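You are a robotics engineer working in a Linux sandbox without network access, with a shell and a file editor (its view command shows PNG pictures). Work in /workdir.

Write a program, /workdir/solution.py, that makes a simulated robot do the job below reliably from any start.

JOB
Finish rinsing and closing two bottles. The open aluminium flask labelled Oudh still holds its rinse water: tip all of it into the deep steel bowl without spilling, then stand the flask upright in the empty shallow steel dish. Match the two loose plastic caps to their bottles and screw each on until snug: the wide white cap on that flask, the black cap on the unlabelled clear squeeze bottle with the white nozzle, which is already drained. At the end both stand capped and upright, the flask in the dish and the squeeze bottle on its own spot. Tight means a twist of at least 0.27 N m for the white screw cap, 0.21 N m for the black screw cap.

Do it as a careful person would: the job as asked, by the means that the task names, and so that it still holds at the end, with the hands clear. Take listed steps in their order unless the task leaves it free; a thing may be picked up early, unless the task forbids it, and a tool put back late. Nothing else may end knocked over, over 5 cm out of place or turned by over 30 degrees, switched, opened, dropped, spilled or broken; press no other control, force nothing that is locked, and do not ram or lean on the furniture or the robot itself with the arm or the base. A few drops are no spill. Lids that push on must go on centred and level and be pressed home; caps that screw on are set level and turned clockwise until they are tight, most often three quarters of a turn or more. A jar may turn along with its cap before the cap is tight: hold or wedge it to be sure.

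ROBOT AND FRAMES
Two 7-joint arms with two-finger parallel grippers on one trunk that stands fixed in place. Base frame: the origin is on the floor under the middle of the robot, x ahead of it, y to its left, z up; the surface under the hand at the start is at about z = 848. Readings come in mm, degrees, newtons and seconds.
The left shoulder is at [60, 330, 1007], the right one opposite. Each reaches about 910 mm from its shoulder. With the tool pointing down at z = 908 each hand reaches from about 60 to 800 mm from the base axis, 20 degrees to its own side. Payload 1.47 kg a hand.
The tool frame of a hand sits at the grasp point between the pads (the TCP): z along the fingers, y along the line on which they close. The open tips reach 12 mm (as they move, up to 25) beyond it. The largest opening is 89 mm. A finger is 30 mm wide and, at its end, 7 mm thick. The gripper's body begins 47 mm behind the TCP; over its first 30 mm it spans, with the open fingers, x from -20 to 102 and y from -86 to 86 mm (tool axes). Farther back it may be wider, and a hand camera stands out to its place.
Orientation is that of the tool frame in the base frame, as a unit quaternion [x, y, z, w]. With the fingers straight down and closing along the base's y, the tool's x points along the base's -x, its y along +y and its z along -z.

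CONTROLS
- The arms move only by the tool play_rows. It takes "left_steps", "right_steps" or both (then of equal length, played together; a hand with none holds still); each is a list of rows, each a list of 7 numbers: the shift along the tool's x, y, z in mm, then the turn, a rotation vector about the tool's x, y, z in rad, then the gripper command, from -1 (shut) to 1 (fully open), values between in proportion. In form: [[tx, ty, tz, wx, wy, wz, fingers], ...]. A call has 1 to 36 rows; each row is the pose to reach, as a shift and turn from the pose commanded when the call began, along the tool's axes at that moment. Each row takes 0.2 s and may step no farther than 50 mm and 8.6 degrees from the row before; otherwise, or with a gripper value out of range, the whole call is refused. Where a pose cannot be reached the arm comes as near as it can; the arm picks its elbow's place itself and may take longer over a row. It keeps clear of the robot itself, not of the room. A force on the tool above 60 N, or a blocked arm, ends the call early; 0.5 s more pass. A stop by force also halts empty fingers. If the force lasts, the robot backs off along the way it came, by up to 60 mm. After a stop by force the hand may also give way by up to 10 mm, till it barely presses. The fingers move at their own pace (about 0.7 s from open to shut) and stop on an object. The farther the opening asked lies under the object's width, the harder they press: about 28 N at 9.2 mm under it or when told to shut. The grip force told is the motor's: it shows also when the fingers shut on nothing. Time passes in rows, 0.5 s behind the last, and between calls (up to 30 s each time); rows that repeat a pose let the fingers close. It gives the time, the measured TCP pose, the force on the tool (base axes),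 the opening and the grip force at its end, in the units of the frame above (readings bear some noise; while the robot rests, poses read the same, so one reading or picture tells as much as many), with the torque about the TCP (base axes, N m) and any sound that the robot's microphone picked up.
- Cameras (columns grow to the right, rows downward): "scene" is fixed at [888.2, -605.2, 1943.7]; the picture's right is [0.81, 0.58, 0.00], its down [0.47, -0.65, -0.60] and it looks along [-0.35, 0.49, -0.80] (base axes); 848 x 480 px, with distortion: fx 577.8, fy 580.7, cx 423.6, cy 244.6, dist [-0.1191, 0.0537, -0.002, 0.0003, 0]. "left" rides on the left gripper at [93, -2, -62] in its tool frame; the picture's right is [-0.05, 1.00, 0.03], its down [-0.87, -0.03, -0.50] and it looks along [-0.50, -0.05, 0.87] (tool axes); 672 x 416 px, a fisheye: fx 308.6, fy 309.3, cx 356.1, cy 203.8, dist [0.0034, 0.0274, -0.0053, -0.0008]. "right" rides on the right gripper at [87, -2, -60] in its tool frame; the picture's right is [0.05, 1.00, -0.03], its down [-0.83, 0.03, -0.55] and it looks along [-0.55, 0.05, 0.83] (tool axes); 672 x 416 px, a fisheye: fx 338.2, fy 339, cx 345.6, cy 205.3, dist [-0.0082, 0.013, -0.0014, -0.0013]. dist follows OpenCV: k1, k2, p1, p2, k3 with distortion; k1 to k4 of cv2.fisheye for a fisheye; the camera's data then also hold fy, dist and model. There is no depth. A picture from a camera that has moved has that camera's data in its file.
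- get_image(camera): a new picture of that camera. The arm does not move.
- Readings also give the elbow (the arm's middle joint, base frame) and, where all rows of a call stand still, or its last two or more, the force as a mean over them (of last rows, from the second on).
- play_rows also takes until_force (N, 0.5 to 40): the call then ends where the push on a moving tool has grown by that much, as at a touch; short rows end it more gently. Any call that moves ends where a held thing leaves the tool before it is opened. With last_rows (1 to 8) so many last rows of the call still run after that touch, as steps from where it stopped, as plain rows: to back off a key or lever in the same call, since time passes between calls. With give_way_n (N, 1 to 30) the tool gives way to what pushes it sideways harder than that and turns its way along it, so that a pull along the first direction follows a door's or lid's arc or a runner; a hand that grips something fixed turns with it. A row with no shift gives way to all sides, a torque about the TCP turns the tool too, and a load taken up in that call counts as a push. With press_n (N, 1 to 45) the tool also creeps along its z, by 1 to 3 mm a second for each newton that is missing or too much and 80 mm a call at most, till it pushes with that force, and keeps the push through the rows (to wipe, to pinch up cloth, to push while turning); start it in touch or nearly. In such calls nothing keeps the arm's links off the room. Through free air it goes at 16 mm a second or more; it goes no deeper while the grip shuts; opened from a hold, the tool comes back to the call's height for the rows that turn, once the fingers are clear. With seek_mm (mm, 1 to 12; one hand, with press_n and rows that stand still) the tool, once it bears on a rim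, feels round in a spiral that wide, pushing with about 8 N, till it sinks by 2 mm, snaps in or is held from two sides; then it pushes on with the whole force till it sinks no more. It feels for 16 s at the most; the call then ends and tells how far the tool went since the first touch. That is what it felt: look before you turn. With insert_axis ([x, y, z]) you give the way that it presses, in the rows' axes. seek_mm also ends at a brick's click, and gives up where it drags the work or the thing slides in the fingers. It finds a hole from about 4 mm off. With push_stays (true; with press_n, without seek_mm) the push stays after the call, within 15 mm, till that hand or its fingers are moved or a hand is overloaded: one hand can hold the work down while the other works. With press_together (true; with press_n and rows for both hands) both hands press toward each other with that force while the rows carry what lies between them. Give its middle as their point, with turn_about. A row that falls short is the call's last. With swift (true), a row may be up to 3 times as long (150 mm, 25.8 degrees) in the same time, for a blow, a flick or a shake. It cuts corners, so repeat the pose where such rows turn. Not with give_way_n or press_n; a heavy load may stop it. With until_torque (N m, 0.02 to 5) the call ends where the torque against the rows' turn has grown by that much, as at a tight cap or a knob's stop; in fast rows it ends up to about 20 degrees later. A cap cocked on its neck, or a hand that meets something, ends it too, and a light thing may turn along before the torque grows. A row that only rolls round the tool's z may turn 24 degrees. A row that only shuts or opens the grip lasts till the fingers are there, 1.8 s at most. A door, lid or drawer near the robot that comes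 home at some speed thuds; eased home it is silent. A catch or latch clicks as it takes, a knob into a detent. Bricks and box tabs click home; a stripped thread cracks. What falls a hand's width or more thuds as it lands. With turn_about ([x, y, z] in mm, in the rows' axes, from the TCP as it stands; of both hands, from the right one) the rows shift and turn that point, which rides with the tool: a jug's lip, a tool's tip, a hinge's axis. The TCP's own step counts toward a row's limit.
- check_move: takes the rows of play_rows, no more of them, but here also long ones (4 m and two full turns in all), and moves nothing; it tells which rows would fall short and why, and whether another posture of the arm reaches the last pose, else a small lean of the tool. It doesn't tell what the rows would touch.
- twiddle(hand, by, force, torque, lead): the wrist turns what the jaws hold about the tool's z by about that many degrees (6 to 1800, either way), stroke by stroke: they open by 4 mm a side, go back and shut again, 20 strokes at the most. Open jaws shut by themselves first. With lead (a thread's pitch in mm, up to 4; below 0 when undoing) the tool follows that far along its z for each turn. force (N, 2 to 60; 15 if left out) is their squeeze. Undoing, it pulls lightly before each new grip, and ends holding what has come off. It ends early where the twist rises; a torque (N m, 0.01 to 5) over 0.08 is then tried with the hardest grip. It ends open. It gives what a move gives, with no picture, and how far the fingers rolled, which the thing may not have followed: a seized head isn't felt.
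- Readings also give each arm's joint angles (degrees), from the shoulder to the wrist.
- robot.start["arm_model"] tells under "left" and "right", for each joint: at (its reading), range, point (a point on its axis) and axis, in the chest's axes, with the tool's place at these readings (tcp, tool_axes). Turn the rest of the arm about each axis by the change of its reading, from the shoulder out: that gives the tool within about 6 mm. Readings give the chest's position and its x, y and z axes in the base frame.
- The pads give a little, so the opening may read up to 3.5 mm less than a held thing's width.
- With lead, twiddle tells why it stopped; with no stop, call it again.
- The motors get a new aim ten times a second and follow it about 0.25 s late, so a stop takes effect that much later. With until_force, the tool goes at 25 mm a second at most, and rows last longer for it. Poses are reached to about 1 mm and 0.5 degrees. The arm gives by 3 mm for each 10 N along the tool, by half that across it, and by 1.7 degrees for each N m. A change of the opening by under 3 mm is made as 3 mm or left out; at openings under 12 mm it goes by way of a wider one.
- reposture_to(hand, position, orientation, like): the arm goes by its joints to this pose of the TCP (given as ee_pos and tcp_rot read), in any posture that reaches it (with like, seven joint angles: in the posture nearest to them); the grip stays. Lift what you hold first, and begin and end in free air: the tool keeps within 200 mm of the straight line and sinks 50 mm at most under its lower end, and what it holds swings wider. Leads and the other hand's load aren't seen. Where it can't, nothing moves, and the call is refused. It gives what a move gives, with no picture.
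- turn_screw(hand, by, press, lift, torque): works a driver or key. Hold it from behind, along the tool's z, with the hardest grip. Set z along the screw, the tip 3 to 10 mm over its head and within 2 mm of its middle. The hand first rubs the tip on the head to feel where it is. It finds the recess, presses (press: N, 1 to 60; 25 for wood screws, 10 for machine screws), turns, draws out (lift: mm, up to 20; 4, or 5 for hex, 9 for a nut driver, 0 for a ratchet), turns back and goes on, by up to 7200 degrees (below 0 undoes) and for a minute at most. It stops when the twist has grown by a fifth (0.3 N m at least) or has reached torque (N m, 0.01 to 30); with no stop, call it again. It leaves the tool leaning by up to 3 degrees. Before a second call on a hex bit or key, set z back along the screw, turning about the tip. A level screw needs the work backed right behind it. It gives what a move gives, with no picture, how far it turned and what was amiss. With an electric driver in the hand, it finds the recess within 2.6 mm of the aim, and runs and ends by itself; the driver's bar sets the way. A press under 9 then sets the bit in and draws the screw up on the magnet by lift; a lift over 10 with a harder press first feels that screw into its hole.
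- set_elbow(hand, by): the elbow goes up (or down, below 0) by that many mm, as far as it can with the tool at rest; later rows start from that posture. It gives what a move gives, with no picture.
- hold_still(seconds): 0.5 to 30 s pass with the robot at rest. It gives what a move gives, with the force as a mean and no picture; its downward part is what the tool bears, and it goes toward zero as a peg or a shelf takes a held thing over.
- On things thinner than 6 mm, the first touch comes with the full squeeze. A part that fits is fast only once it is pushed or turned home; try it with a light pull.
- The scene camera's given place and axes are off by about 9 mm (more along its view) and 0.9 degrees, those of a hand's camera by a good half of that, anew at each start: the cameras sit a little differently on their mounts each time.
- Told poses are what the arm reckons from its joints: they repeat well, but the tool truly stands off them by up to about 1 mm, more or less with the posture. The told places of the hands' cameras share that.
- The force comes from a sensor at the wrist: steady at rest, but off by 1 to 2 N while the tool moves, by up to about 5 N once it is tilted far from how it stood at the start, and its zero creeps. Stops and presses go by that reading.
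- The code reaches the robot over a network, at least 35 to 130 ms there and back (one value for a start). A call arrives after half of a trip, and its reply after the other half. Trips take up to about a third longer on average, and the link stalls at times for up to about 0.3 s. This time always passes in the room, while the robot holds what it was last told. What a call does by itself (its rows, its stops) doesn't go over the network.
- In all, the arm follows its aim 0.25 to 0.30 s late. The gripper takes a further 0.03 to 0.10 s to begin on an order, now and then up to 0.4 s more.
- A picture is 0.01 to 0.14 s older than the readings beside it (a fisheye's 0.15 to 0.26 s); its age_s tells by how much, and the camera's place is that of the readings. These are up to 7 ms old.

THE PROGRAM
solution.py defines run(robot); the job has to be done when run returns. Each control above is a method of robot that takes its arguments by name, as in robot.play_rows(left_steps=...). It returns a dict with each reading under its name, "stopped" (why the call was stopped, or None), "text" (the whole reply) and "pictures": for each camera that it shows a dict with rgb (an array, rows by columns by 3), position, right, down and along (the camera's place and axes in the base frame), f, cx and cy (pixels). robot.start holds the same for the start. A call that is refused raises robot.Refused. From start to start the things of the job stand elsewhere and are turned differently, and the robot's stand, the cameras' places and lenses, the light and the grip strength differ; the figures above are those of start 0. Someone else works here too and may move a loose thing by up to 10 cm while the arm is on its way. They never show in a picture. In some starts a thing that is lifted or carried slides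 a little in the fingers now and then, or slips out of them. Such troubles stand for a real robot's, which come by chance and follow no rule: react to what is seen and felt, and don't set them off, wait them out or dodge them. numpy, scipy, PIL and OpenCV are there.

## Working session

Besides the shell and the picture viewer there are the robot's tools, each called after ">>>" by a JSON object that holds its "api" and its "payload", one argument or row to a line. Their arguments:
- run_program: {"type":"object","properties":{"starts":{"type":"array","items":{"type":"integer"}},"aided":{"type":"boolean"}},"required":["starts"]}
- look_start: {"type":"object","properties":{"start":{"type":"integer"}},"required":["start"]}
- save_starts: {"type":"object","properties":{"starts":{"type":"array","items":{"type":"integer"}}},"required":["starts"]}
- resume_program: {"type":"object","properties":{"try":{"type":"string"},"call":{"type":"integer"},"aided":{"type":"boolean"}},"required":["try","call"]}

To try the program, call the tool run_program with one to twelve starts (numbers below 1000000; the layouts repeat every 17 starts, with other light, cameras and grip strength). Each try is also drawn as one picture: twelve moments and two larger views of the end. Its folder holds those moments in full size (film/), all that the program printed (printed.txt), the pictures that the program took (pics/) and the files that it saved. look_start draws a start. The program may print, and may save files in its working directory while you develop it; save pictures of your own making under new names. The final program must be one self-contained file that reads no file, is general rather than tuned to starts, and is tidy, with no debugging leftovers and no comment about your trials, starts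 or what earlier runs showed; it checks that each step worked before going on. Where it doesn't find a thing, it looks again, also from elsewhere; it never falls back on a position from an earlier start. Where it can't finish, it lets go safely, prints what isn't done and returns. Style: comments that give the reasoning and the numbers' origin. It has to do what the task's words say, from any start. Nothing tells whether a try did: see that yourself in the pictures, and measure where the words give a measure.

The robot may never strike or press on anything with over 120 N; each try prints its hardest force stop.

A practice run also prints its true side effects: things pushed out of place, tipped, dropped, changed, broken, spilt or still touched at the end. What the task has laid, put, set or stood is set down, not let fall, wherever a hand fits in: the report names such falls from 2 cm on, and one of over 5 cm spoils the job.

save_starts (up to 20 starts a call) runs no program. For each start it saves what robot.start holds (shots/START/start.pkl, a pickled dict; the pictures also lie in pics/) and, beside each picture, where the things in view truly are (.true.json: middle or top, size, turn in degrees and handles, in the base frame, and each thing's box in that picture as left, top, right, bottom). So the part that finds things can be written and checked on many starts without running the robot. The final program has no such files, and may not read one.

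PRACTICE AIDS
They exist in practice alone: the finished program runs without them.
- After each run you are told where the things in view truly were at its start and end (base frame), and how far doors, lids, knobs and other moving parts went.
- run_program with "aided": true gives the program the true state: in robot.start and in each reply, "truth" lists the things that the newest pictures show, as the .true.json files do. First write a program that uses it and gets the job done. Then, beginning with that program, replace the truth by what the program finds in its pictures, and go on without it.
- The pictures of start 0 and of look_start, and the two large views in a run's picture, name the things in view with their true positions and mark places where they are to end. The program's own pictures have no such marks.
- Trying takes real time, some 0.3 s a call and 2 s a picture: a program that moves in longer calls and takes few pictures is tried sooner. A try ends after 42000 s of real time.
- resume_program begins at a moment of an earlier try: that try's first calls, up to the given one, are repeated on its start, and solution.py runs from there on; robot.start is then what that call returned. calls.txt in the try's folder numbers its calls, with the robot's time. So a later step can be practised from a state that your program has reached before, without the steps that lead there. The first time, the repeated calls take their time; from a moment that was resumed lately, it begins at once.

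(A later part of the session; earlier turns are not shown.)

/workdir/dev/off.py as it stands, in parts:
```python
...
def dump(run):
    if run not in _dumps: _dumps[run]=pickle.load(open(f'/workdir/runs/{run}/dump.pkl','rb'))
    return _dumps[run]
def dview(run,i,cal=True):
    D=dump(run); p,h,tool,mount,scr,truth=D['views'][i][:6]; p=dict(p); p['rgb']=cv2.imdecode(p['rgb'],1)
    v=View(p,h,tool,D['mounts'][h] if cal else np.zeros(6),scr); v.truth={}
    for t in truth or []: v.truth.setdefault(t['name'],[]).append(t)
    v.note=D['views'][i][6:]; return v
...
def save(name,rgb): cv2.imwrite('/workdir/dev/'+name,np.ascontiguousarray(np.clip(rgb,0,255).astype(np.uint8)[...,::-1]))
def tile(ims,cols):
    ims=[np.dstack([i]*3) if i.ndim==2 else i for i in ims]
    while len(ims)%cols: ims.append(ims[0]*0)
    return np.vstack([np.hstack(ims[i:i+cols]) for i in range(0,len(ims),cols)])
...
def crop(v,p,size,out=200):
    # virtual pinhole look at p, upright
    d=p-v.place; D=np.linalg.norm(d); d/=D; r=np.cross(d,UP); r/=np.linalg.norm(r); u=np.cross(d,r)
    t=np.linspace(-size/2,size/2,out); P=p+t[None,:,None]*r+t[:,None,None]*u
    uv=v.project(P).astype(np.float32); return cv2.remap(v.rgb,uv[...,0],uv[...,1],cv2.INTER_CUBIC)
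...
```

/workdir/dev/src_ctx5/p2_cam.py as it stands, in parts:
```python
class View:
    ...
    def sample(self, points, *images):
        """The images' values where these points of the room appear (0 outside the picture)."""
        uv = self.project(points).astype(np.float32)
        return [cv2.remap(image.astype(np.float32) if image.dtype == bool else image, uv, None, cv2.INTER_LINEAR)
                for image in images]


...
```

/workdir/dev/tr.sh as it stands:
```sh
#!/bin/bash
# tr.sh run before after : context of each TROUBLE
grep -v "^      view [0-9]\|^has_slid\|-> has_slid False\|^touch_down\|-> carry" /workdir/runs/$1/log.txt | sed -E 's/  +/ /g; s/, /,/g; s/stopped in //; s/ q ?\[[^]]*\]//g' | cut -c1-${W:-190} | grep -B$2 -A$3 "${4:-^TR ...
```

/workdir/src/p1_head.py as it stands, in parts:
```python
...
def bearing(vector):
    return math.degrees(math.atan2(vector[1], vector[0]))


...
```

```bash
cd /workdir && cat src/p2_cam.py; cat dev/off.py
```

```text
class View:
    """One picture of a hand's fisheye camera, with its geometry."""

    def __init__(self, picture, hand, tool, mount, screens):
        """The tool is given as TCP, axes and opening; screens are balls (middles, radii) that hide the room."""
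        self.hand, self.tool, self.screens = hand, tool, screens
        self.rgb = np.asarray(picture["rgb"], np.uint8)
        self.grey = self.rgb.mean(2, dtype=np.float32)
        self.f = np.array([picture["f"], picture["fy"]], float)
        self.centre = np.array([picture["cx"], picture["cy"]], float)
        self.dist = np.r_[1.0, picture["dist"]][::-1]
        told = Rotation.from_matrix(np.array([picture[k] for k in ("right", "down", "along")]).T)
        self.told = np.array(picture["position"], float), told.as_matrix()
        self.remount(mount)
        self.valid = self.free_pixels()
        level = np.log(blur(self.rgb, 1) + 8)
        redness = level[..., 0] - level[..., 1]
        # Colour casts differ from picture to picture, but the cloth is always redder than most of one.
        self.reddish = morph(redness > np.median(redness[self.valid]) + 0.12, cv2.MORPH_CLOSE, 15) & self.valid

    def remount(self, error):
        """Correct the told place by the mount's error: shift (mm) and turn (degrees) in camera axes."""
        place, axes = self.told
        self.place = place + axes @ error[:3]
        self.axes = axes @ Rotation.from_rotvec(np.radians(error[3:])).as_matrix()

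    def project(self, points):
        q = (points - self.place) @ self.axes
        r = np.hypot(q[..., 0], q[..., 1]) + 1e-9
        angle = np.minimum(np.arctan2(r, q[..., 2]), 1.4)
        scale = angle * np.polyval(self.dist, angle * angle) / r
        return q[..., :2] * scale[..., None] * self.f + self.centre

    def rays(self, pixels):
        m = (pixels - self.centre) / self.f
        r = np.hypot(m[..., 0], m[..., 1]) + 1e-9
        angle = r
        for _ in range(6):
            angle = r / np.polyval(self.dist, angle * angle)
        return np.concatenate([m * (np.sin(angle) / r)[..., None], np.cos(angle)[..., None]], -1) @ self.axes.T

    def on_plane(self, pixels, z):
        d = self.rays(pixels)
        return self.place + d * ((z - self.place[2]) / d[..., 2])[..., None]

    def free_pixels(self):
        """1 where a pixel shows the room: inside the lens's circle, and neither an own finger nor a screen."""
        tcp, axes, gap = self.tool
        lit = (blur(self.grey, 1) > 6).astype(np.uint8)
        rows, columns = np.indices(lit.shape)
        inner = np.hypot(columns - self.centre[0], rows - self.centre[1]) < 300
        valid = cv2.erode(lit | inner.astype(np.uint8), np.ones((7, 7), np.uint8))
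        pad, link = ((-2, -2), (10, -2), (-2, 45), (14, 45)), ((4, 34), (19, 34), (50, 70), (4, 70))
        for side, part in itertools.product((-1, 1), (pad, link)):
            corners = [(x, side * (gap / 2 + y), fingertip(gap) - z) for x in (-16, 17) for y, z in part]
            hull = cv2.convexHull(self.project(tcp + np.array(corners) @ axes.T).astype(np.int32))
            cv2.fillConvexPoly(valid, hull, 0)
        for middle, radius in zip(*self.screens):
            sight = middle - self.place
            if sight @ self.axes[:, 2] > 0.2 * np.linalg.norm(sight):
                outline = middle + (radius + 2) * heading(np.arange(0, 360, 24))[:, :2] @ np.linalg.svd(sight[None])[2][1:]
                cv2.fillConvexPoly(valid, self.project(outline).astype(np.int32), 0)
        return valid > 0

    def sample(self, points, *images):
        """The images' values where these points of the room appear (0 outside the picture)."""
        uv = self.project(points).astype(np.float32)
        return [cv2.remap(image.astype(np.float32) if image.dtype == bool else image, uv, None, cv2.INTER_LINEAR)
                for image in images]


class Grid:
    """Square cells over the work area; rows run along x, columns along y."""

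    def __init__(self, step, low=(180, -620), high=(1060, 620)):
        self.step, self.low = step, np.array(low, float)
        self.xy = np.stack(np.meshgrid(*[np.arange(a, b, step) for a, b in zip(low, high)], indexing="ij"), -1).astype(float)

    def at(self, z):
        return np.dstack([self.xy, np.broadcast_to(z, self.xy.shape[:2])])


def agreement(views, grid, z, where, scale):
    """How well the views' texture (finer than scale, in cells) agrees if it lies on the plane z."""
    total, squares, count = 0, 0, 0
    for view, mask in zip(views, where):
        grey, seen = view.sample(grid.at(z), view.grey, mask)
        seen = (seen > 0.99).astype(np.float32)
        level = np.log(grey + 8)
        detail = (level - blur(level * seen, scale) / (blur(seen, scale) + 1e-6)) * seen
        detail /= np.sqrt(blur(detail ** 2, 2 * scale)) + 0.05
        total, squares, count = total + detail, squares + detail ** 2, count + seen
    return (total ** 2 - squares) / np.maximum(count * (count - 1), 30)


def peak_offset(score):
    """Place of a match's peak from the middle of its window, to a fraction of a cell."""
    i, j = np.unravel_index(score.argmax(), score.shape)
    if score[i, j] < 0.6 or min(i, j) == 0 or max(i, j) == len(score) - 1:
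        return None
    fine = [(a - c) / (2 * (a - 2 * b + c) - 1e-9) for a, b, c in (score[i - 1:i + 2, j], score[i, j - 1:j + 2])]
    return np.array([i, j]) + fine - len(score) // 2


def cloth_matches(views, places, z, search):
    """For each view: numbers of the patches round these places that it shows, and the pixels where it does."""
    half = 16
    edge = half + search
    grid = Grid(1, places.min(0) - edge, places.max(0) + edge + 1)
    flat = []
    for view in views:
        grey, seen = view.sample(grid.at(z), view.grey, view.valid)
        # Oblique and far views blur the pattern; 0.4 pixel a millimetre is the least that still matches.
        offset = view.place - grid.at(z)
        sharpness = view.f[0] * offset[..., 2] / (offset ** 2).sum(-1)
        whole = cv2.erode((seen > 0.99).astype(np.uint8), np.ones((2 * half + 1,) * 2, np.uint8))
        flat.append((blur(grey, 0.8), sharpness * whole * (sharpness > 0.4)))
    found = [([], []) for _ in views]
    for number, (i, j) in enumerate((places - grid.low).astype(int)):
        best = int(np.argmax([quality[i, j] for _, quality in flat]))
        patch = flat[best][0][i - half:i + half + 1, j - half:j + half + 1]
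        for view, (grey, quality), (numbers, pixels) in zip(views, flat, found):
            if quality[i, j] > 0:
                window = grey[i - edge:i + edge + 1, j - edge:j + edge + 1]
                shift = peak_offset(cv2.matchTemplate(window, patch, cv2.TM_CCOEFF_NORMED))
                if shift is not None:
                    numbers.append(number)
                    pixels.append(view.project(np.r_[grid.xy[i, j] + shift * grid.step, z]))
    return [(np.array(n, int), np.array(p).reshape(-1, 2)) for n, p in found]


def cloth_area(views, grid, z):
    """Where on the plane z the views agree on a strong pattern in a reddish colour."""
    score = blur(agreement(views, grid, z, [v.reddish for v in views], 20 / grid.step), 15 / grid.step)
    return largest(score > 0.4 * np.percentile(score, 98)), score.sum()


# Outline of an open finger as its camera sees it: the ends of four straight edges, then the way out of the finger.
# Tool axes, y counted from the pad's face: a finger is 30 mm wide and 7 thick, and its tip a good 11 beyond the TCP.
FINGER_EDGES = [((-10, 0, 11.3), (10, 0, 11.3), (0, -1, 0)), ((-15, 0, 6), (-15, 0, -14), (0, -1, 0)),
                ((15, 3, 11.3), (15, 5, 11.3), (0, 0, 1)), ((15, 7, 9), (15, 7, 5), (0, 1, 0))]


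def finger_outline(views):
    """Points of the fingers' edges in the room, the pixels where the first view has them, and the normals there."""
    view = views[0]
    tcp, axes, gap = view.tool
    # The fingers are the one thing that stays sharp in the mean of a hand's pictures.
    mean = np.mean([v.grey / np.median(v.grey) for v in views], axis=0)
    steps = np.arange(-14, 14, 0.25)
    outline = []
    for side, (first, last, out), t in itertools.product((-1, 1), FINGER_EDGES, (0, 0.5, 1)):
        along, out = (axes @ (np.array(d) * (1, side, 1)) for d in (np.subtract(last, first), out))
        point = tcp + axes @ (np.add(first, (0, gap / 2, 0)) * (1, side, 1)) + t * along
        pixel, ahead, outside = view.project(np.array([point, point + 0.1 * along, point + out]))
        normal = (ahead - pixel)[::-1] * (1, -1)
        normal *= np.sign(normal @ (outside - pixel)) / np.linalg.norm(normal)
        profile = ndimage.map_coordinates(mean, (pixel + steps[:, None] * normal).T[::-1], order=1, mode="nearest")
        rise = ndimage.gaussian_filter1d(np.sqrt(profile), 4, order=1)
        outline.append((point, pixel + steps[rise.argmax()] * normal, normal))
    return (view, *map(np.array, zip(*outline)))


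def calibrate(views):
    """Mount errors of both cameras and the height of the cloth.

    The cloth's pattern has to agree in all views, which fixes the cameras' turn; the fingers have to show
    where they are, which fixes their place.
    """
    coarse = Grid(5)
    heights = np.arange(780, 920, 5.0)
    z = heights[np.argmax([cloth_area(views, coarse, h)[1] for h in heights])]

    def apply(state):
        for view in views:
            view.remount(state[:12].reshape(2, 6)[HANDS.index(view.hand)])

    def misfit(state, matches, fingers):
        apply(state)
        places = np.concatenate([v.on_plane(p, state[12])[:, :2] for v, (_, p) in zip(views, matches)])
        numbers = np.concatenate([n for n, _ in matches])
        means = np.stack([np.bincount(numbers, c) for c in places.T], 1) / np.maximum(np.bincount(numbers), 1)[:, None]
        outlines = [3 * ((pixels - v.project(points)) * normals).sum(1) for v, points, pixels, normals in fingers]
        # The task's 5 mm and 0.5 degrees hold back what the pictures leave open.
        return np.concatenate([(places - means[numbers]).ravel(), *outlines, state[:12] / np.repeat([5, 0.5] * 2, 3)])

    state, fingers = np.r_[np.zeros(12), z], []
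    for search, tolerance in ((18, 2.0), (6, 1.0), (4, 0.7)):
        area = cloth_area(views, coarse, state[12])[0]
        matches = cloth_matches(views, coarse.xy[::4, ::4][area[::4, ::4]], state[12], search)
        fit = optimize.least_squares(misfit, state, args=(matches, fingers), loss="soft_l1", f_scale=tolerance, max_nfev=30)
        state = fit.x
        apply(state)
        fingers = [finger_outline([v for v in views if v.hand == hand]) for hand in HANDS]
    for view in views:
        view.valid = view.free_pixels()
    return dict(zip(HANDS, state[:12].reshape(2, 6))), state[12], np.median(np.abs(fit.fun))


def largest(mask):
    """The largest connected part of a mask, its holes filled."""
    labels, count = ndimage.label(mask)
    return ndimage.binary_fill_holes(labels == 1 + np.argmax(np.bincount(labels.ravel(), minlength=count + 2)[1:]))

import sys,glob,json,pickle,time,os; sys.path.insert(0,'/workdir/dev')
import geo
src=''.join(open(f).read() for f in sorted(glob.glob('/workdir/src/p*.py')))
exec(compile(src,'all','exec'))
_dumps={}
def dump(run):
    if run not in _dumps: _dumps[run]=pickle.load(open(f'/workdir/runs/{run}/dump.pkl','rb'))
    return _dumps[run]
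def dview(run,i,cal=True):
    D=dump(run); p,h,tool,mount,scr,truth=D['views'][i][:6]; p=dict(p); p['rgb']=cv2.imdecode(p['rgb'],1)
    v=View(p,h,tool,D['mounts'][h] if cal else np.zeros(6),scr); v.truth={}
    for t in truth or []: v.truth.setdefault(t['name'],[]).append(t)
    v.note=D['views'][i][6:]; return v
def droom(run):
    R=Room.__new__(Room); R.__dict__=dict(dump(run)['room']); R.grid=Grid(4); return R
def dplanner(run,feet):
    D=dump(run); arms={h:Arm(D['start'],h) for h in HANDS}
    P=Planner(arms,Terrain(droom(run),feet),feet,{})
    for h in HANDS:
        q,_=arms[h].postures(PARKED[h][None]); q=q[np.argmin(np.abs(q[:,4]))]; P=P.beside(h,q[None],89)
    return P
def save(name,rgb): cv2.imwrite('/workdir/dev/'+name,np.ascontiguousarray(np.clip(rgb,0,255).astype(np.uint8)[...,::-1]))
def tile(ims,cols):
    ims=[np.dstack([i]*3) if i.ndim==2 else i for i in ims]
    while len(ims)%cols: ims.append(ims[0]*0)
    return np.vstack([np.hstack(ims[i:i+cols]) for i in range(0,len(ims),cols)])
np.set_printoptions(precision=2,suppress=True,linewidth=200)
def truths(s):
    T=geo.truth(s%17); f=T['aluminium flask']; b=T['plain plastic bottle']; zt=f['foot_top_z'][0]; a=np.radians(b['yaw']); 
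    P=lambda t,z:np.array([*t['centre'][:2],z],float)
    d=dict(flask=P(f,zt),bowl=P(T['steel wash bowl'],zt),dish=P(T['steel drip dish'],zt),bottle=P(b,zt+130))
    d['black']=d['bottle']+turn('z',b['yaw']-97)@[76,-41,0]; d['white']=d['flask']+turn('z',b['yaw']-97)@[-13,92,0]
    return d
def crop(v,p,size,out=200):
    # virtual pinhole look at p, upright
    d=p-v.place; D=np.linalg.norm(d); d/=D; r=np.cross(d,UP); r/=np.linalg.norm(r); u=np.cross(d,r)
    t=np.linspace(-size/2,size/2,out); P=p+t[None,:,None]*r+t[:,None,None]*u
    uv=v.project(P).astype(np.float32); return cv2.remap(v.rgb,uv[...,0],uv[...,1],cv2.INTER_CUBIC)
PARK={h:pose_at([300,SIDE[h]*400,1150],0,0) for h in HANDS}
def planner(s):
    R=Room.__new__(Room); R.__dict__=pickle.load(open(f'/workdir/dev/room{s}.pkl','rb')); R.grid=Grid(4); st=geo.start(s%17); arms={h:Arm(st,h) for h in HANDS}
    F=pickle.load(open(f'/workdir/dev/found{s}.pkl','rb')); feet={k:np.array(v[0][0] if isinstance(v,list) else v) for k,v in F.items()}
    P=Planner(arms,Terrain(R,feet),feet,{})
    for h in HANDS:
        q,_=arms[h].postures(PARK[h][None]); q=q[np.argmin(np.abs(q[:,4]))]; P=P.beside(h,q[None],89)
    return P
def show(w):
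    print(' ',w.hand,'cost %.2f'%w.cost,' | '.join(f'{n} {np.round(p[-1]).astype(int).tolist()}' for n,p,j in w.legs)); print('      q',[np.round(np.degrees(j[-1])).astype(int).tolist() for n,p,j in w.legs if n in('grip','tip','lower','stroke')])

def topmap(P,s=None,balls=(),sc=1.0):
    R=P.terrain.room; im=np.zeros(R.block.shape+(3,),np.float32); im[R.table]=(90,70,50); im[R.block]=(170,80,60)
    r=np.where(P.terrain.from_clutter==0,R.rises,0); col=cv2.applyColorMap(np.clip(r*1.3,0,255).astype(np.uint8),cv2.COLORMAP_JET)[...,::-1]
    im[r>0]=col[r>0]; im=cv2.resize(im,None,fx=4*sc,fy=4*sc,interpolation=cv2.INTER_NEAREST)
    px=lambda p:(int((p[1]-R.grid.low[1])*sc),int((p[0]-R.grid.low[0])*sc))
    for n,f in P.feet.items(): cv2.circle(im,px(f),int(KINDS[n].tiers[0][0]*sc),(255,255,255),1)
    if s is not None:
        for n,t in geo.truth(s%17).items():
            a=np.radians(t.get('yaw',0)); t={'size':[6,6,6],'centre':t.get('top',[0,0]),**t}; c=np.array(t['centre'][:2]); ex=np.array([np.cos(a),np.sin(a)])*t['size'][0]/2; ey=np.array([-np.sin(a),np.cos(a)])*t['size'][1]/2
            if n not in('aluminium flask','steel wash bowl','steel drip dish'): cv2.polylines(im,[np.array([px(c+i*ex+j*ey) for i,j in((1,1),(1,-1),(-1,-1),(-1,1))])],True,(255,0,255),1)
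    for (c,r),colr in balls:
        m=np.zeros(im.shape[:2],np.uint8)
        for p,rr in zip(c.reshape(-1,3),np.tile(r,len(c.reshape(-1,3))//len(r))): cv2.circle(m,px(p),int(rr*sc),1,-1)
        im[cv2.morphologyEx(m,cv2.MORPH_GRADIENT,np.ones((2,2)))>0]=colr
    return im[::-1,::-1]

def explain(P,w,name,loadlegs=('cross','tip')):
    for n,poses,J in w.legs:
        arm=P.arms[w.hand]; gap=opening_for(name) if n in('grip','approach','leave') else KINDS[name].width
        c,r=arm.balls(J,hand_balls(gap))
        if n in loadlegs:
            h,sz=np.array(KINDS[name].balls).T; c=np.hstack([c,poses[:,None,:3]+(w.offset+h[:,None]*UP)@load_axes(poses).transpose(0,2,1)]); r=np.r_[r,sz]
        g=(P.terrain.ground(c)-r); cl=P.terrain.clutter(c)-r
        th={k:min((outside(apart(c,f)-R,c[...,2]-f[2]-t)-r).min() for R,t in KINDS[k].tiers) for k,f in P.feet.items() if k!=name}; k=min(th,key=th.get)
        o,orr=P.bodies[OTHER[w.hand]]; ot=((cdist(c.reshape(-1,3),o)-orr).min(1).reshape(len(c),-1)-r).min()
        print('    %-8s ground %4.0f(b%d) clutter %4.0f(b%d) %s %4.0f other %4.0f strain %.2f'%(n,g.min(),g.min(0).argmin(),cl.min(),cl.min(0).argmin(),k,th[k],ot,arm.strain(J).max()),np.round(poses[-1]).astype(int),np.round(np.degrees(J[-1])).astype(int))
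```

```bash
cd /workdir && cat > dev/a1.py <<'E'
exec(open('/workdir/dev/off.py').read())
run='029_start108'
D=dump(run)
ims=[dview(run,i).rgb for i in (37,38,39,41,42,43)]
save('m.png',tile(ims,2))
E
python dev/a1.py; cat runs/029_start108/printed.txt; sed -n 200,213p runs/029_start108/calls.txt | cut -c1-250
```

```text
The white cap is tight: 0.49 N m after 276 degrees.
Trouble: the right hand does not hold the flask: its opening reads 34 mm.
Trouble: the flask is not to be seen standing anywhere.
Trouble: the flask is not to be seen standing anywhere.
Trouble: the flask is not to be seen standing anywhere.
Trouble: the flask is not to be seen standing anywhere.
Trouble: the flask is not to be seen standing anywhere.
Trouble: the flask is not to be seen standing anywhere.
Not done: the black cap is not tight on the bottle; the flask is not in its place.
robot 1001 s, cpu 186 s, 415 MB
200 440.0 s play_rows
201 441.6 s play_rows
202 443.3 s play_rows
203 444.4 s hold_still
204 444.6 s get_image
205 446.6 s play_rows
206 449.3 s reposture_to
207 450.7 s play_rows
208 453.1 s play_rows
209 454.4 s play_rows
210 457.4 s play_rows
211 460.3 s reposture_to
212 461.9 s play_rows
213 463.1 s hold_still
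```

View /workdir/dev/m.png

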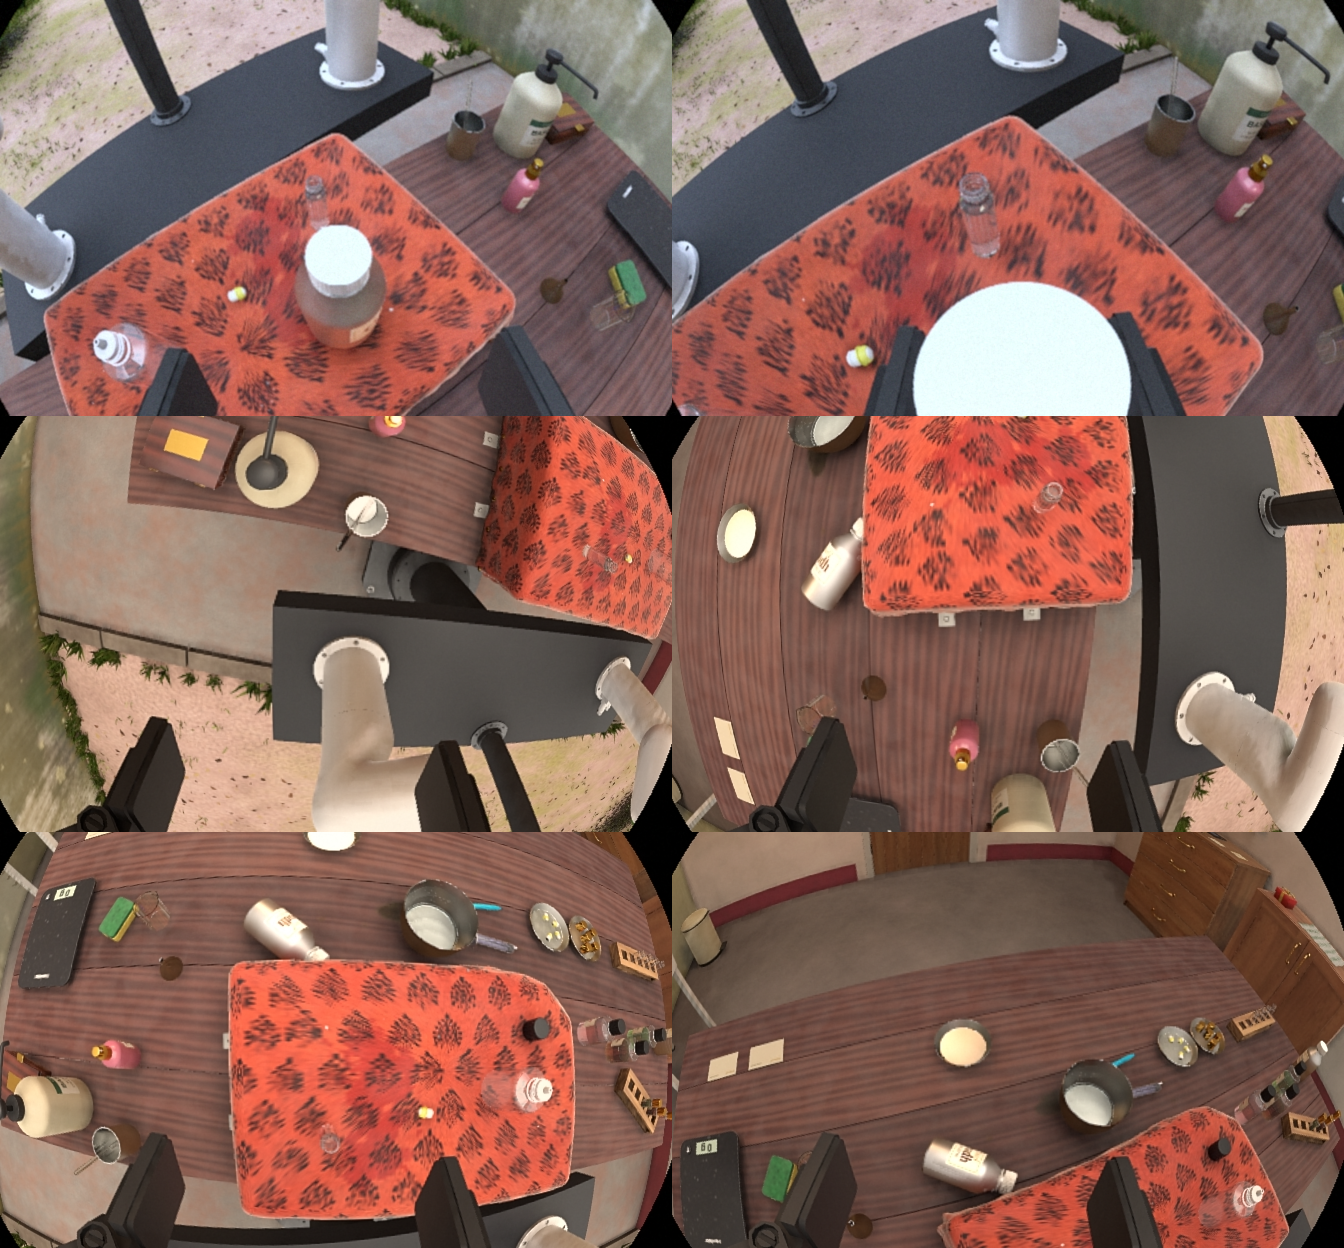

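```bash
cd /workdir && cat runs/029_start109/printed.txt; W=170 dev/tr.sh 029_start109 9 1 | grep -v "repost\|^find\|-> find\|^clear" | head -90; grep -n "view [0-9]\|^TROUBLE\|^take\|-> find" runs/029_start109/log.txt | cut -c1-40 | awk '/TROUBLE|take/{print last; print} /view/{last=$0}' | tr '\n' ' '
```

```text
Trouble: the right hand does not hold the flask: its opening reads 27 mm.
The white cap is tight: 0.45 N m after 273 degrees.
Trouble: the left hand does not hold the black cap: its opening reads 0 mm.
Trouble: the cap does not go onto the bottle.
Trouble: the cap does not go onto the bottle.
Trouble: the cap does not go onto the bottle.
Trouble: the right hand does not hold the black cap: its opening reads 22 mm.
Trouble: the bottle is not to be seen standing anywhere.
Not done: the black cap is not tight on the bottle; the bottle is not in its place.
robot 2166 s, cpu 368 s, 484 MB
 62 t123 play_r r [ 519.8 -152.7 776.7] yaw 71.8 F [0.1,0.0,-0.7] T [0.04,-0.01,0.0] g 89.0 {'until_force': 6} 
 63 t125 play_r r [ 520.1 -153.7 776.5] yaw 72.0 F [0.0,0.2,-0.5] T [-0.01,-0.01,0.0] g 56.0 
 64 t126 hold_s r [ 520.1 -153.6 776.5] yaw 72.0 F [0.2,0.2,-0.8] T [0.02,-0.01,-0.01] g 56.0 
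has_moved bowl view19 10
 refine ['bowl'] [556. 21.7 718.9] -> [556.4 21.8 718.9] 0.74
 -> has_moved False
pour right
carry right . bowl
 66 t129 play_r r [ 519.9 -152.6 847.8] yaw 72.1 F [-0.3,-0.1,-0.7] T [0.06,-0.01,-0.02] g 27.2 row 7 (right hand): the held thing left the tool; the commanded pose is no
TROUBLE the right hand does not hold the flask: its opening reads 27 mm
--
 -> touch_down True
 274 t601 play_r l [765.7 110.7 878.5] yaw 24.2 F [0.0,-0.3,0.1] T [0.04,0.01,0.01] g 49.6 
 275 t602 play_r l [765.6 110.7 878.4] yaw 24.2 F [-0.1,-0.3,0.1] T [0.04,0.0,0.01] g 25.6 
put left [316. 12. 718.8]
carry left . None
 276 t604 play_r l [765.6 111. 913.7] yaw 24.1 F [-0.2,-0.3,0.0] T [0.05,-0.01,0.01] g 25.6 
 277 t605 hold_s l [765.6 111.1 913.5] yaw 24.2 F [-0.2,-0.3,-0.1] T [0.05,-0.01,0.0] g 25.6 
 slide [-0.4 -0.4 0.2] 1.0 0.61
 279 t608 play_r l [701.2 95.4 914. ] yaw 30.4 F [-0.3,-0.3,0.2] T [0.04,-0.02,0.0] g 0.0 row 6 (left hand): the held thing left the tool; the commanded pose is now the m
TROUBLE the left hand does not hold the black cap: its opening reads 0 mm
--
 slide [-3.9 -0.4 0.8] 2.0 0.59
 416 t975 play_r r [433.7 86.5 855.3] yaw -39.0 F [-0.2,0.2,-0.7] T [-0.04,-0.03,0.02] g 25.6 {'until_force': 5} 
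 417 t978 play_r r [434.1 87.1 844. ] yaw -39.0 F [-0.1,0.0,-0.2] T [-0.04,0.02,0.01] g 25.6 {'until_force': 3} row 11 (right hand): the force on the tool changed by as m
 -> touch_down True
 418 t980 play_r r [434.8 87.8 843.7] yaw -39.0 F [-1.7,-1.7,8.2] T [-0.01,0.05,0.01] g 25.6 {'press_n': 8} 
 419 t997 play_r r [434.8 92.4 842.6] yaw -39.3 F [-1.6,1.2,7.5] T [-0.04,0.04,0.0] g 25.6 {'press_n': 8,'seek_mm': 4} {'the right tool went since the first touch': [0.3,
 420 t1014 play_r r [434.9 97.1 841.1] yaw -38.1 F [-3.9,3.3,6.5] T [-0.03,0.13,-0.05] g 25.6 {'press_n': 8,'seek_mm': 4} {'the right tool went since the first touch': [-
 421 t1031 play_r r [436.8 100.3 841.1] yaw -34.7 F [-5.6,0.6,4.8] T [-0.06,0.14,-0.05] g 25.6 {'press_n': 8,'seek_mm': 7} {'the right tool went since the first touch': [
 422 t1032 play_r r [439.6 97.8 858.7] yaw -34.9 F [0.2,0.0,-0.7] T [0.0,0.05,0.01] g 25.6 
TROUBLE the cap does not go onto the bottle
--
 slide [-0.9 -1. 2. ] 1.0 0.53
 551 t1376 play_r r [437.1 81.2 856.4] yaw -43.4 F [0.3,0.2,-0.7] T [-0.03,0.06,0.02] g 25.6 {'until_force': 5} 
 552 t1379 play_r r [437.4 81.5 845.8] yaw -43.4 F [0.3,0.3,-0.1] T [-0.06,0.07,0.02] g 25.6 {'until_force': 3} row 10 (right hand): the force on the tool changed by as m
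 -> touch_down True
 553 t1381 play_r r [437.7 82. 845.6] yaw -43.4 F [-0.7,-0.5,6.7] T [-0.04,0.13,0.03] g 25.6 {'press_n': 8} 
 554 t1398 play_r r [436.7 85.5 844.9] yaw -43.5 F [-1.1,2.4,5.7] T [0.0,0.13,0.01] g 25.6 {'press_n': 8,'seek_mm': 4} {'the right tool went since the first touch': [-1.1
 555 t1415 play_r r [434.6 89.4 844.9] yaw -43.1 F [-4.8,-0.4,9.0] T [-0.09,0.19,0.0] g 25.6 {'press_n': 8,'seek_mm': 4} {'the right tool went since the first touch': [-2
 556 t1432 play_r r [437.3 85.6 842.9] yaw -41.7 F [4.3,7.3,5.2] T [0.1,0.02,-0.01] g 25.6 {'press_n': 8,'seek_mm': 7} {'the right tool went since the first touch': [2.6,
 557 t1433 play_r r [434.6 80. 855. ] yaw -41.7 F [0.4,0.2,-0.9] T [-0.03,0.07,0.01] g 25.6 
TROUBLE the cap does not go onto the bottle
--
 slide [-2.3 1. 1. ] -2.0 0.65
 683 t1782 play_r r [432.1 84.7 854.5] yaw -32.0 F [0.4,-0.1,-0.1] T [0.02,0.07,0.01] g 25.6 {'until_force': 5} 
 684 t1785 play_r r [432.8 85.5 843.9] yaw -32.0 F [0.2,-0.1,0.3] T [0.0,0.04,0.02] g 25.6 {'until_force': 3} row 11 (right hand): the force on the tool changed by as muc
 -> touch_down True
 685 t1788 play_r r [433.2 85.9 844. ] yaw -31.9 F [-1.4,-1.5,7.3] T [0.0,0.03,0.02] g 25.6 {'press_n': 8} 
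 686 t1804 play_r r [435.9 85.9 843.6] yaw -32.4 F [-2.2,5.9,8.1] T [0.14,0.13,-0.01] g 25.6 {'press_n': 8,'seek_mm': 4} {'the right tool went since the first touch': [2.
 687 t1821 play_r r [434.1 89.8 843.4] yaw -30.9 F [-4.7,-1.9,9.3] T [-0.01,0.12,0.0] g 25.6 {'press_n': 8,'seek_mm': 4} {'the right tool went since the first touch': [-1
 688 t1838 play_r r [433. 91.5 841.5] yaw -30.5 F [-2.3,6.7,6.7] T [0.16,0.03,-0.02] g 25.6 {'press_n': 8,'seek_mm': 7} {'the right tool went since the first touch': [-1.
 689 t1840 play_r r [434.6 84.3 855.9] yaw -30.9 F [0.1,-0.2,-0.2] T [0.03,0.02,0.01] g 25.6 
TROUBLE the cap does not go onto the bottle
--
 795 t2046 play_r r [461.2 80. 855.4] yaw -6.1 F [-0.1,-0.1,-0.4] T [0.01,0.0,0.04] g 25.9 {'until_force': 5} 
 796 t2051 play_r r [461.8 80.2 829.5] yaw -6.1 F [0.1,0.2,-0.1] T [-0.04,0.02,0.07] g 25.9 {'until_force': 3} row 21 (right hand): the force on the tool changed by as mu
 -> touch_down True
tighten right bottle
 797 t2054 play_r r [461.8 80.2 829.5] yaw -6.1 F [0.0,0.1,-0.3] T [-0.02,0.02,0.06] g 30.4 
 798 t2055 play_r r [461.8 80.2 829.5] yaw -6.1 F [0.0,0.3,-0.3] T [-0.04,0.02,0.07] g 36.5 
 799 t2057 play_r r [431.9 83.6 828.2] yaw -6.3 F [3.2,-0.7,0.4] T [0.07,0.15,-0.18] g 36.5 
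 800 t2058 hold_s r [431.8 83.5 828.1] yaw -6.4 F [3.2,-0.9,0.2] T [0.09,0.16,-0.18] g 36.5 
 801 t2060 play_r r [432.7 83.7 828.7] yaw -6.2 F [3.0,-0.7,1.4] T [-0.23,-0.03,-0.1] g 21.8 
TROUBLE the right hand does not hold the black cap: its opening reads 22 mm
--
 refine ['dish'] [ 412. -124. 718.6] -> [ 413.2 -123.1 718.6] 0.57
 refine ['bowl'] [556. 20. 718.6] -> [555.8 21.7 718.6] 0.61
 refine ['capped flask'] [ 412. -124. 722.6] -> [ 412.5 -124.3 722.6] 0.60
TROUBLE the bottle is not to be seen standing anywhere
55:      view 17 right 81:take Way(right 2.1 grip [520, -153, 7 94:      view 19 left 101:TROUBLE the right hand does not hold 169:      view 37 right 194:take Way(right 2.0 grip [519, -156,  279:      view 48 right 290:take Way(left 1.3 grip [414, -118, 7 296:      view 49 left 302:take Way(right 2.2 grip [500, -236,  382:      view 53 left 393:take Way(left 1.4 grip [837, 67, 901 429:      view 57 left 436:take Way(left 1.3 grip [764, 111, 87 458:      view 59 left 462:TROUBLE the left hand does not hold  527:      view 77 right 550:take Way(left 9.7 grip [640, 164, 74 601:      view 82 left 612:take Way(left 3.8 grip [433, 93, 770 618:      view 83 left 624:take Way(right 2.4 grip [313, -11, 7 702:      view 90 right 715:TROUBLE the cap does not go onto the 813:      view 111 right 835:take Way(left 3.7 grip [432, 92, 771 841:      view 112 left 847:take Way(right 2.4 grip [313, -4, 74 927:      view 120 right 940:TROUBLE the cap does not go onto the 1038:      view 141 right 1060:take Way(left 3.9 grip [431, 91, 77 1066:      view 142 left 1072:take Way(right 2.4 grip [312, -7, 7 1146:      view 149 right 1159:TROUBLE the cap does not go onto th 1257:      view 170 right 1279:take Way(left 3.7 grip [430, 91, 77 1285:      view 171 left 1291:take Way(right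 2.8 grip [310, -7, 7 1335:      view 176 right 1349:TROUBLE the right hand does not hol 1422:      view 194 right 1434:TROUBLE the bottle is not to be see 
```

```bash
cd /workdir && cat > dev/a1.py <<'E'
exec(open('/workdir/dev/off.py').read())
run='029_start109'
D=dump(run)
for i in list(range(58,60))+list(range(78,87))+list(range(171,177)): n=D['views'][i][6]; print(i,D['views'][i][1],n['held'],n['where'],n['feet'].get('black cap'))
ims=[cv2.resize(dview(run,i).rgb,None,fx=.7,fy=.7,interpolation=cv2.INTER_AREA) for i in (58,59,78,79,84,85,172,174,176)]
save('m.png',tile(ims,3))
E
python dev/a1.py; sed -n 1291,1345p runs/029_start109/log.txt | grep -v "^has_slid\|^touch\|view" | sed -E 's/  +/ /g; s/ q ?\[[^]]*\]//g' | cut -c1-130; sed -n 101,115p runs/029_start109/log.txt | sed -E 's/  +/ /g; s/ q ?\[[^]]*\]//g' | cut -c1-130
```

```text
58 left {'left': None, 'right': None} ['work', 'close', 'shift', 'take'] [770.96 113.82 846.61]
59 left {'left': 'black cap', 'right': None} ['work', 'close', 'shift', 'put', 'carry', 'has_slid'] [772.44 114.18 846.61]
78 left {'left': None, 'right': None} ['work', 'close', 'shift', 'take'] [639.79 164.26 718.52]
79 left {'left': 'black cap', 'right': None} ['work', 'close', 'shift', 'put', 'carry', 'has_slid'] [632.19 163.41 718.52]
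80 left {'left': 'black cap', 'right': None} ['work', 'close', 'shift', 'put', 'carry', 'has_slid'] [632.19 163.41 718.52]
81 left {'left': 'black cap', 'right': None} ['work', 'close', 'shift', 'put', 'carry', 'has_slid'] [632.19 163.41 718.52]
82 left {'left': None, 'right': None} ['work', 'close', 'shift', 'put', 'let_go'] [316.    12.   718.52]
83 left {'left': None, 'right': None} ['work', 'close', 'take'] [313.16 -11.23 718.52]
84 right {'left': 'bottle', 'right': None} ['work', 'close', 'take'] [313.16 -11.23 718.52]
85 right {'left': 'bottle', 'right': 'black cap'} ['work', 'close', 'seat_cap', 'carry', 'has_slid'] [314.55  -6.39 718.52]
86 right {'left': 'bottle', 'right': 'black cap'} ['work', 'close', 'seat_cap', 'carry', 'has_slid'] [314.55  -6.39 718.52]
171 left {'left': None, 'right': None} ['work', 'close', 'take'] [310.44  -7.47 718.28]
172 right {'left': 'bottle', 'right': None} ['work', 'close', 'take'] [310.44  -7.47 718.28]
173 right {'left': 'bottle', 'right': 'black cap'} ['work', 'close', 'seat_cap', 'carry', 'has_slid'] [310.59  -0.85 718.28]
174 right {'left': 'bottle', 'right': 'black cap'} ['work', 'close', 'seat_cap', 'carry', 'has_slid'] [310.59  -0.85 718.28]
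175 right {'left': 'bottle', 'right': 'black cap'} ['work', 'close', 'seat_cap', 'carry', 'has_slid'] [310.59  -0.85 718.28]
176 right {'left': 'bottle', 'right': 'black cap'} ['work', 'close', 'seat_cap', 'carry', 'has_slid'] [310.59  -0.85 718.28]
take Way(right 2.8 grip [310, -7, 746, 84, 0, 0, 0] | approach [310, -7, 1096, 84, 0, 0, 0] | lift [310, -7, 916, 84, 0, 0, 0] | c
approach Way(right 2.8 grip [310, -7, 746, 84, 0, 0, 0] | approach [310, -7, 1096, 84, 0, 0, 0] | lift [310, -7, 916, 84, 0, 0, 0]
 773 t2010 repost r [ 310.6 -7.2 1095.8] yaw 84.0 F [-0.2, -0.5, -0.4] T [0.07, -0.02, 0.01] g 88.3 
 774 t2011 play_r r [ 310.8 -7.6 1096. ] yaw 84.0 F [-0.2, -0.4, -0.4] T [0.05, -0.02, 0.01] g 50.6 
 775 t2014 play_r r [310.5 -7.5 816.1] yaw 84.0 F [0.0, -0.2, -0.4] T [0.02, 0.01, 0.01] g 50.6 
 776 t2015 hold_s r [310.6 -7.6 816.4] yaw 84.0 F [0.2, -0.2, -0.4] T [0.03, 0.03, 0.01] g 50.6 
 refine ['black cap'] [310.4 -7.5 718.3] -> [310.6 -0.8 718.3] 0.62
 refine ['black cap'] [310.4 -1.5 718.3] -> [310.6 -0.9 718.3] 0.62
 refine ['black cap'] [424.4 -76.5 718.3] -> [425.3 -78.3 718.3] 0.24
 refine ['black cap'] [391.4 -76.5 718.3] -> [391.5 -76.3 718.3] 0.24
 refine ['black cap'] [205.4 70.5 718.3] -> [207.1 69.4 718.3] 0.21
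 -> has_moved True
 778 t2017 play_r r [310.6 -1. 776.1] yaw 84.0 F [0.1, -0.3, -0.2] T [0.04, 0.01, 0.02] g 50.6 
 779 t2019 play_r r [310.9 -0.7 753.5] yaw 84.0 F [0.1, 0.0, 0.2] T [0.0, 0.02, 0.01] g 50.6 {'until_force': 5} 
 780 t2022 play_r r [311.5 -1.1 740.7] yaw 84.0 F [0.2, -0.2, 0.2] T [0.01, 0.04, 0.01] g 50.6 {'until_force': 3} stopped in row 1
 -> touch_down True
 781 t2023 play_r r [311.3 -1.4 742.8] yaw 84.0 F [0.0, -0.4, -0.4] T [0.05, 0.01, 0.02] g 50.6 
 782 t2025 play_r r [311.3 -1.1 743.5] yaw 84.0 F [0.5, 0.4, 1.1] T [0.01, 0.02, 0.02] g 28.2 
seat_cap right bottle
carry right .
 783 t2028 play_r r [310.9 -1.4 913.3] yaw 84.0 F [0.0, -0.2, -0.5] T [0.03, 0.01, 0.01] g 25.9 
 784 t2030 hold_s r [310.9 -1.5 912.9] yaw 84.0 F [0.1, -0.2, -0.3] T [0.03, 0.02, 0.01] g 25.9 
 slide [-5.8 0. -4.1] 13.0 0.45
 -> has_slid True
 786 t2032 play_r r [310.2 -0.7 913.2] yaw 84.0 F [-0.1, -0.1, -0.5] T [0.01, -0.01, 0.01] g 25.9 
 787 t2033 hold_s r [310.2 -1.1 913.1] yaw 84.0 F [-0.2, 0.0, -0.4] T [0.0, -0.03, 0.01] g 25.9 
 slide [-10.6 -1. 15.6] 15.0 0.64
 -> has_slid True
 789 t2035 play_r r [310.6 -1.3 913.6] yaw 84.0 F [-0.2, -0.4, -0.3] T [0.06, -0.03, 0.01] g 25.9 
 790 t2036 hold_s r [310.7 -1.4 913.7] yaw 84.1 F [-0.3, -0.3, -0.2] T [0.05, -0.04, 0.02] g 25.9 
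 slide [ 3.7 -1. -3.8] 6.0 0.71
 -> has_slid False
 792 t2042 play_r r [461.4 79.8 913.7] yaw -6.2 F [-0.2, -0.2, -0.1] T [0.02, -0.02, 0.04] g 25.9 
 793 t2043 hold_s r [461.7 80.2 913.4] yaw -6.1 F [-0.2, 0.1, -0.3] T [-0.01, -0.01, 0.05] g 25.9 
 slide [-3.5 -0. 4.9] 7.0 0.65
 -> has_slid False
 -> carry Way(right 1.4 lift [312, -1, 914, 84, -28, 0, 0] | cross [462, 80, 914, -6, -28, 0, 0] | lower [462, 80, 827, -6, -28, 0
 795 t2046 play_r r [461.2 80. 855.4] yaw -6.1 F [-0.1, -0.1, -0.4] T [0.01, 0.0, 0.04] g 25.9 {'until_force': 5} 
 796 t2051 play_r r [461.8 80.2 829.5] yaw -6.1 F [0.1, 0.2, -0.1] T [-0.04, 0.02, 0.07] g 25.9 {'until_force': 3} stopped in row 
 -> touch_down True
tighten right bottle
 797 t2054 play_r r [461.8 80.2 829.5] yaw -6.1 F [0.0, 0.1, -0.3] T [-0.02, 0.02, 0.06] g 30.4 
 798 t2055 play_r r [461.8 80.2 829.5] yaw -6.1 F [0.0, 0.3, -0.3] T [-0.04, 0.02, 0.07] g 36.5 
TROUBLE the right hand does not hold the flask: its opening reads 27 mm
clear_hands
put_aside left
unload left
rise left
 67 t132 repost l [ 299.7 400.5 1150.7] yaw 0.0 F [0.0, -0.1, 0.1] T [0.02, 0.01, -0.01] g 89.0 
put_aside right
unload right
 68 t133 play_r r [ 520.2 -152.9 847.8] yaw 72.2 F [0.0, -0.2, 0.0] T [0.04, 0.03, 0.01] g 27.2 {'until_force': 3} stopped in row 
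 69 t136 play_r r [ 520.3 -152.9 847.8] yaw 72.3 F [0.3, -0.2, -0.7] T [0.04, 0.01, 0.02] g 31.4 
 70 t137 play_r r [ 520.3 -152.9 847.8] yaw 72.3 F [0.2, -0.1, -0.6] T [0.03, 0.01, 0.02] g 51.2 
rise right
 71 t142 play_r r [ 519.9 -153.7 1096.2] yaw 72.2 F [0.2, -0.2, -1.2] T [0.1, -0.02, 0.02] g 51.2 
 72 t144 repost r [ 299.2 -400.3 1150.3] yaw 0.0 F [-0.1, 0.2, -0.4] T [-0.02, 0.0, 0.0] g 51.2 
 73 t146 play_r r [ 299.7 -400. 1150. ] yaw 0.0 F [-0.2, 0.0, -0.3] T [0.0, -0.02, 0.0] g 89.0 
```

View /workdir/dev/m.png

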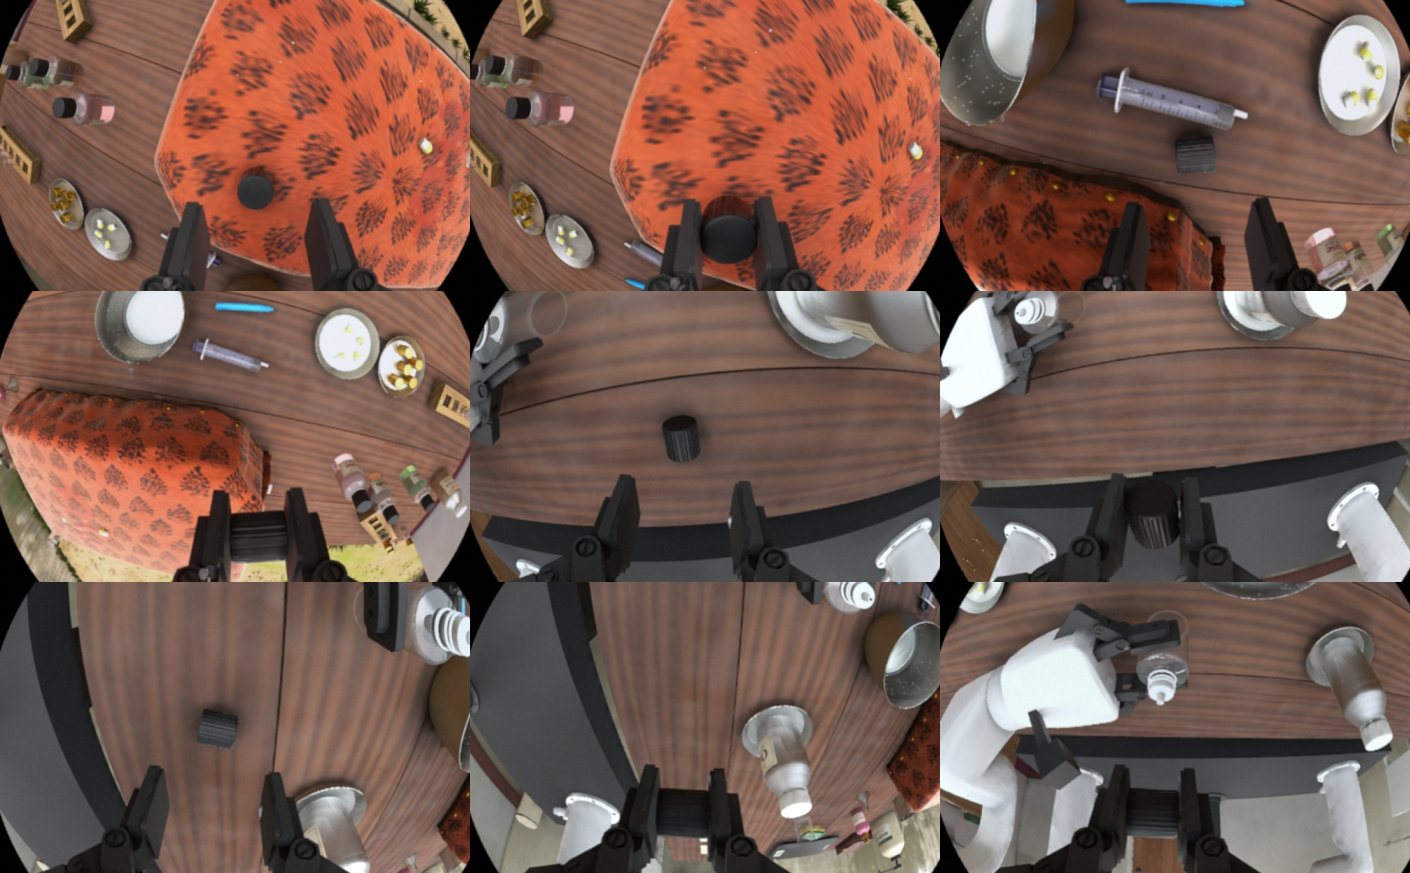

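```bash
cd /workdir && cat > dev/a1.py <<'E'
exec(open('/workdir/dev/off.py').read())
ims=[]
for run,first,p,size,gain in (('029_start109',60,[634,163,731],60,2.2),('029_start109',94,[313,-3,731],60,2.2),('029_start108',39,[598,75,748],190,1)):
    p=np.array(p,float); row=[]
    vs=[dview(run,i) for i in range(first,first+18)]
    vs=[v for v in vs if v.sample(p[None,None],v.valid)[0][0,0]>0.99]
    vs.sort(key=lambda v:np.linalg.norm(v.place-p))
    for v in vs[:9]:
        c=np.clip(crop(v,p,size,150)*float(gain),0,255).astype(np.uint8); d=v.place-p
        cv2.putText(c,'%d %d %d'%(np.linalg.norm(d),bearing(d),np.degrees(np.arctan2(d[2],np.hypot(*d[:2])))),(2,12),0,.4,(255,255,0)); row.append(c)
    while len(row)<9: row.append(row[0]*0)
    ims+=row
save('m.png',tile(ims,9))
E
python dev/a1.py
```

```text
(no output)
```

View /workdir/dev/m.png

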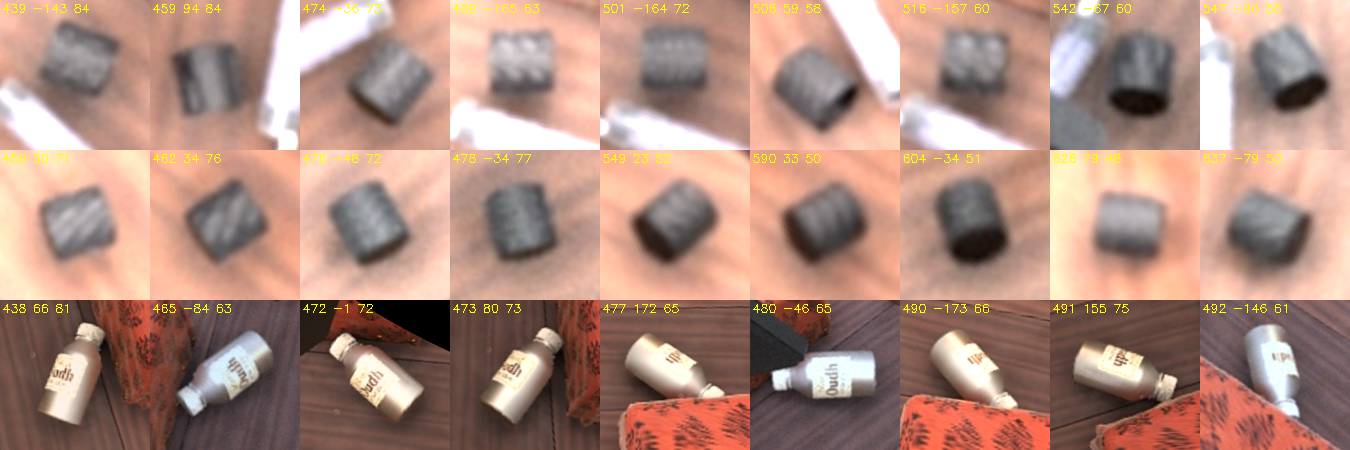

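```bash
cd /workdir && cp -r src dev/src_ctx6 && cat > solution.py <<'E'
import numpy as np, cv2
def run(robot):
    ims=[]
    def shot():
        s=np.asarray(robot.get_image(camera="scene")["pictures"]["scene"]["rgb"],np.uint8)
        r=np.asarray(robot.get_image(camera="right")["pictures"]["right"]["rgb"],np.uint8)
        l=np.asarray(robot.get_image(camera="left")["pictures"]["left"]["rgb"],np.uint8)
        ims.append(np.hstack([r,l]))
    from scipy.spatial.transform import Rotation as R
    q=(R.from_euler("ZY",[-110,-85],degrees=True).as_matrix()*(1,-1,-1))
    try: robot.reposture_to(hand="left",position=[500,190,1000],orientation=R.from_matrix(q).as_quat().tolist())
    except Exception as e: print(e)
    shot()
    for g in (30,36,50):
        r=robot.play_rows(right_steps=[[0,0,0,0,0,0,2*g/89-1]]*4); print(g,r["right_finger_gap"],r.get("heard"))
        if g!=36: shot()
    cv2.imwrite("seq.png",cv2.resize(np.vstack(ims),None,fx=.8,fy=.8,interpolation=cv2.INTER_AREA)[...,::-1])
E
```

```text
(no output)
```

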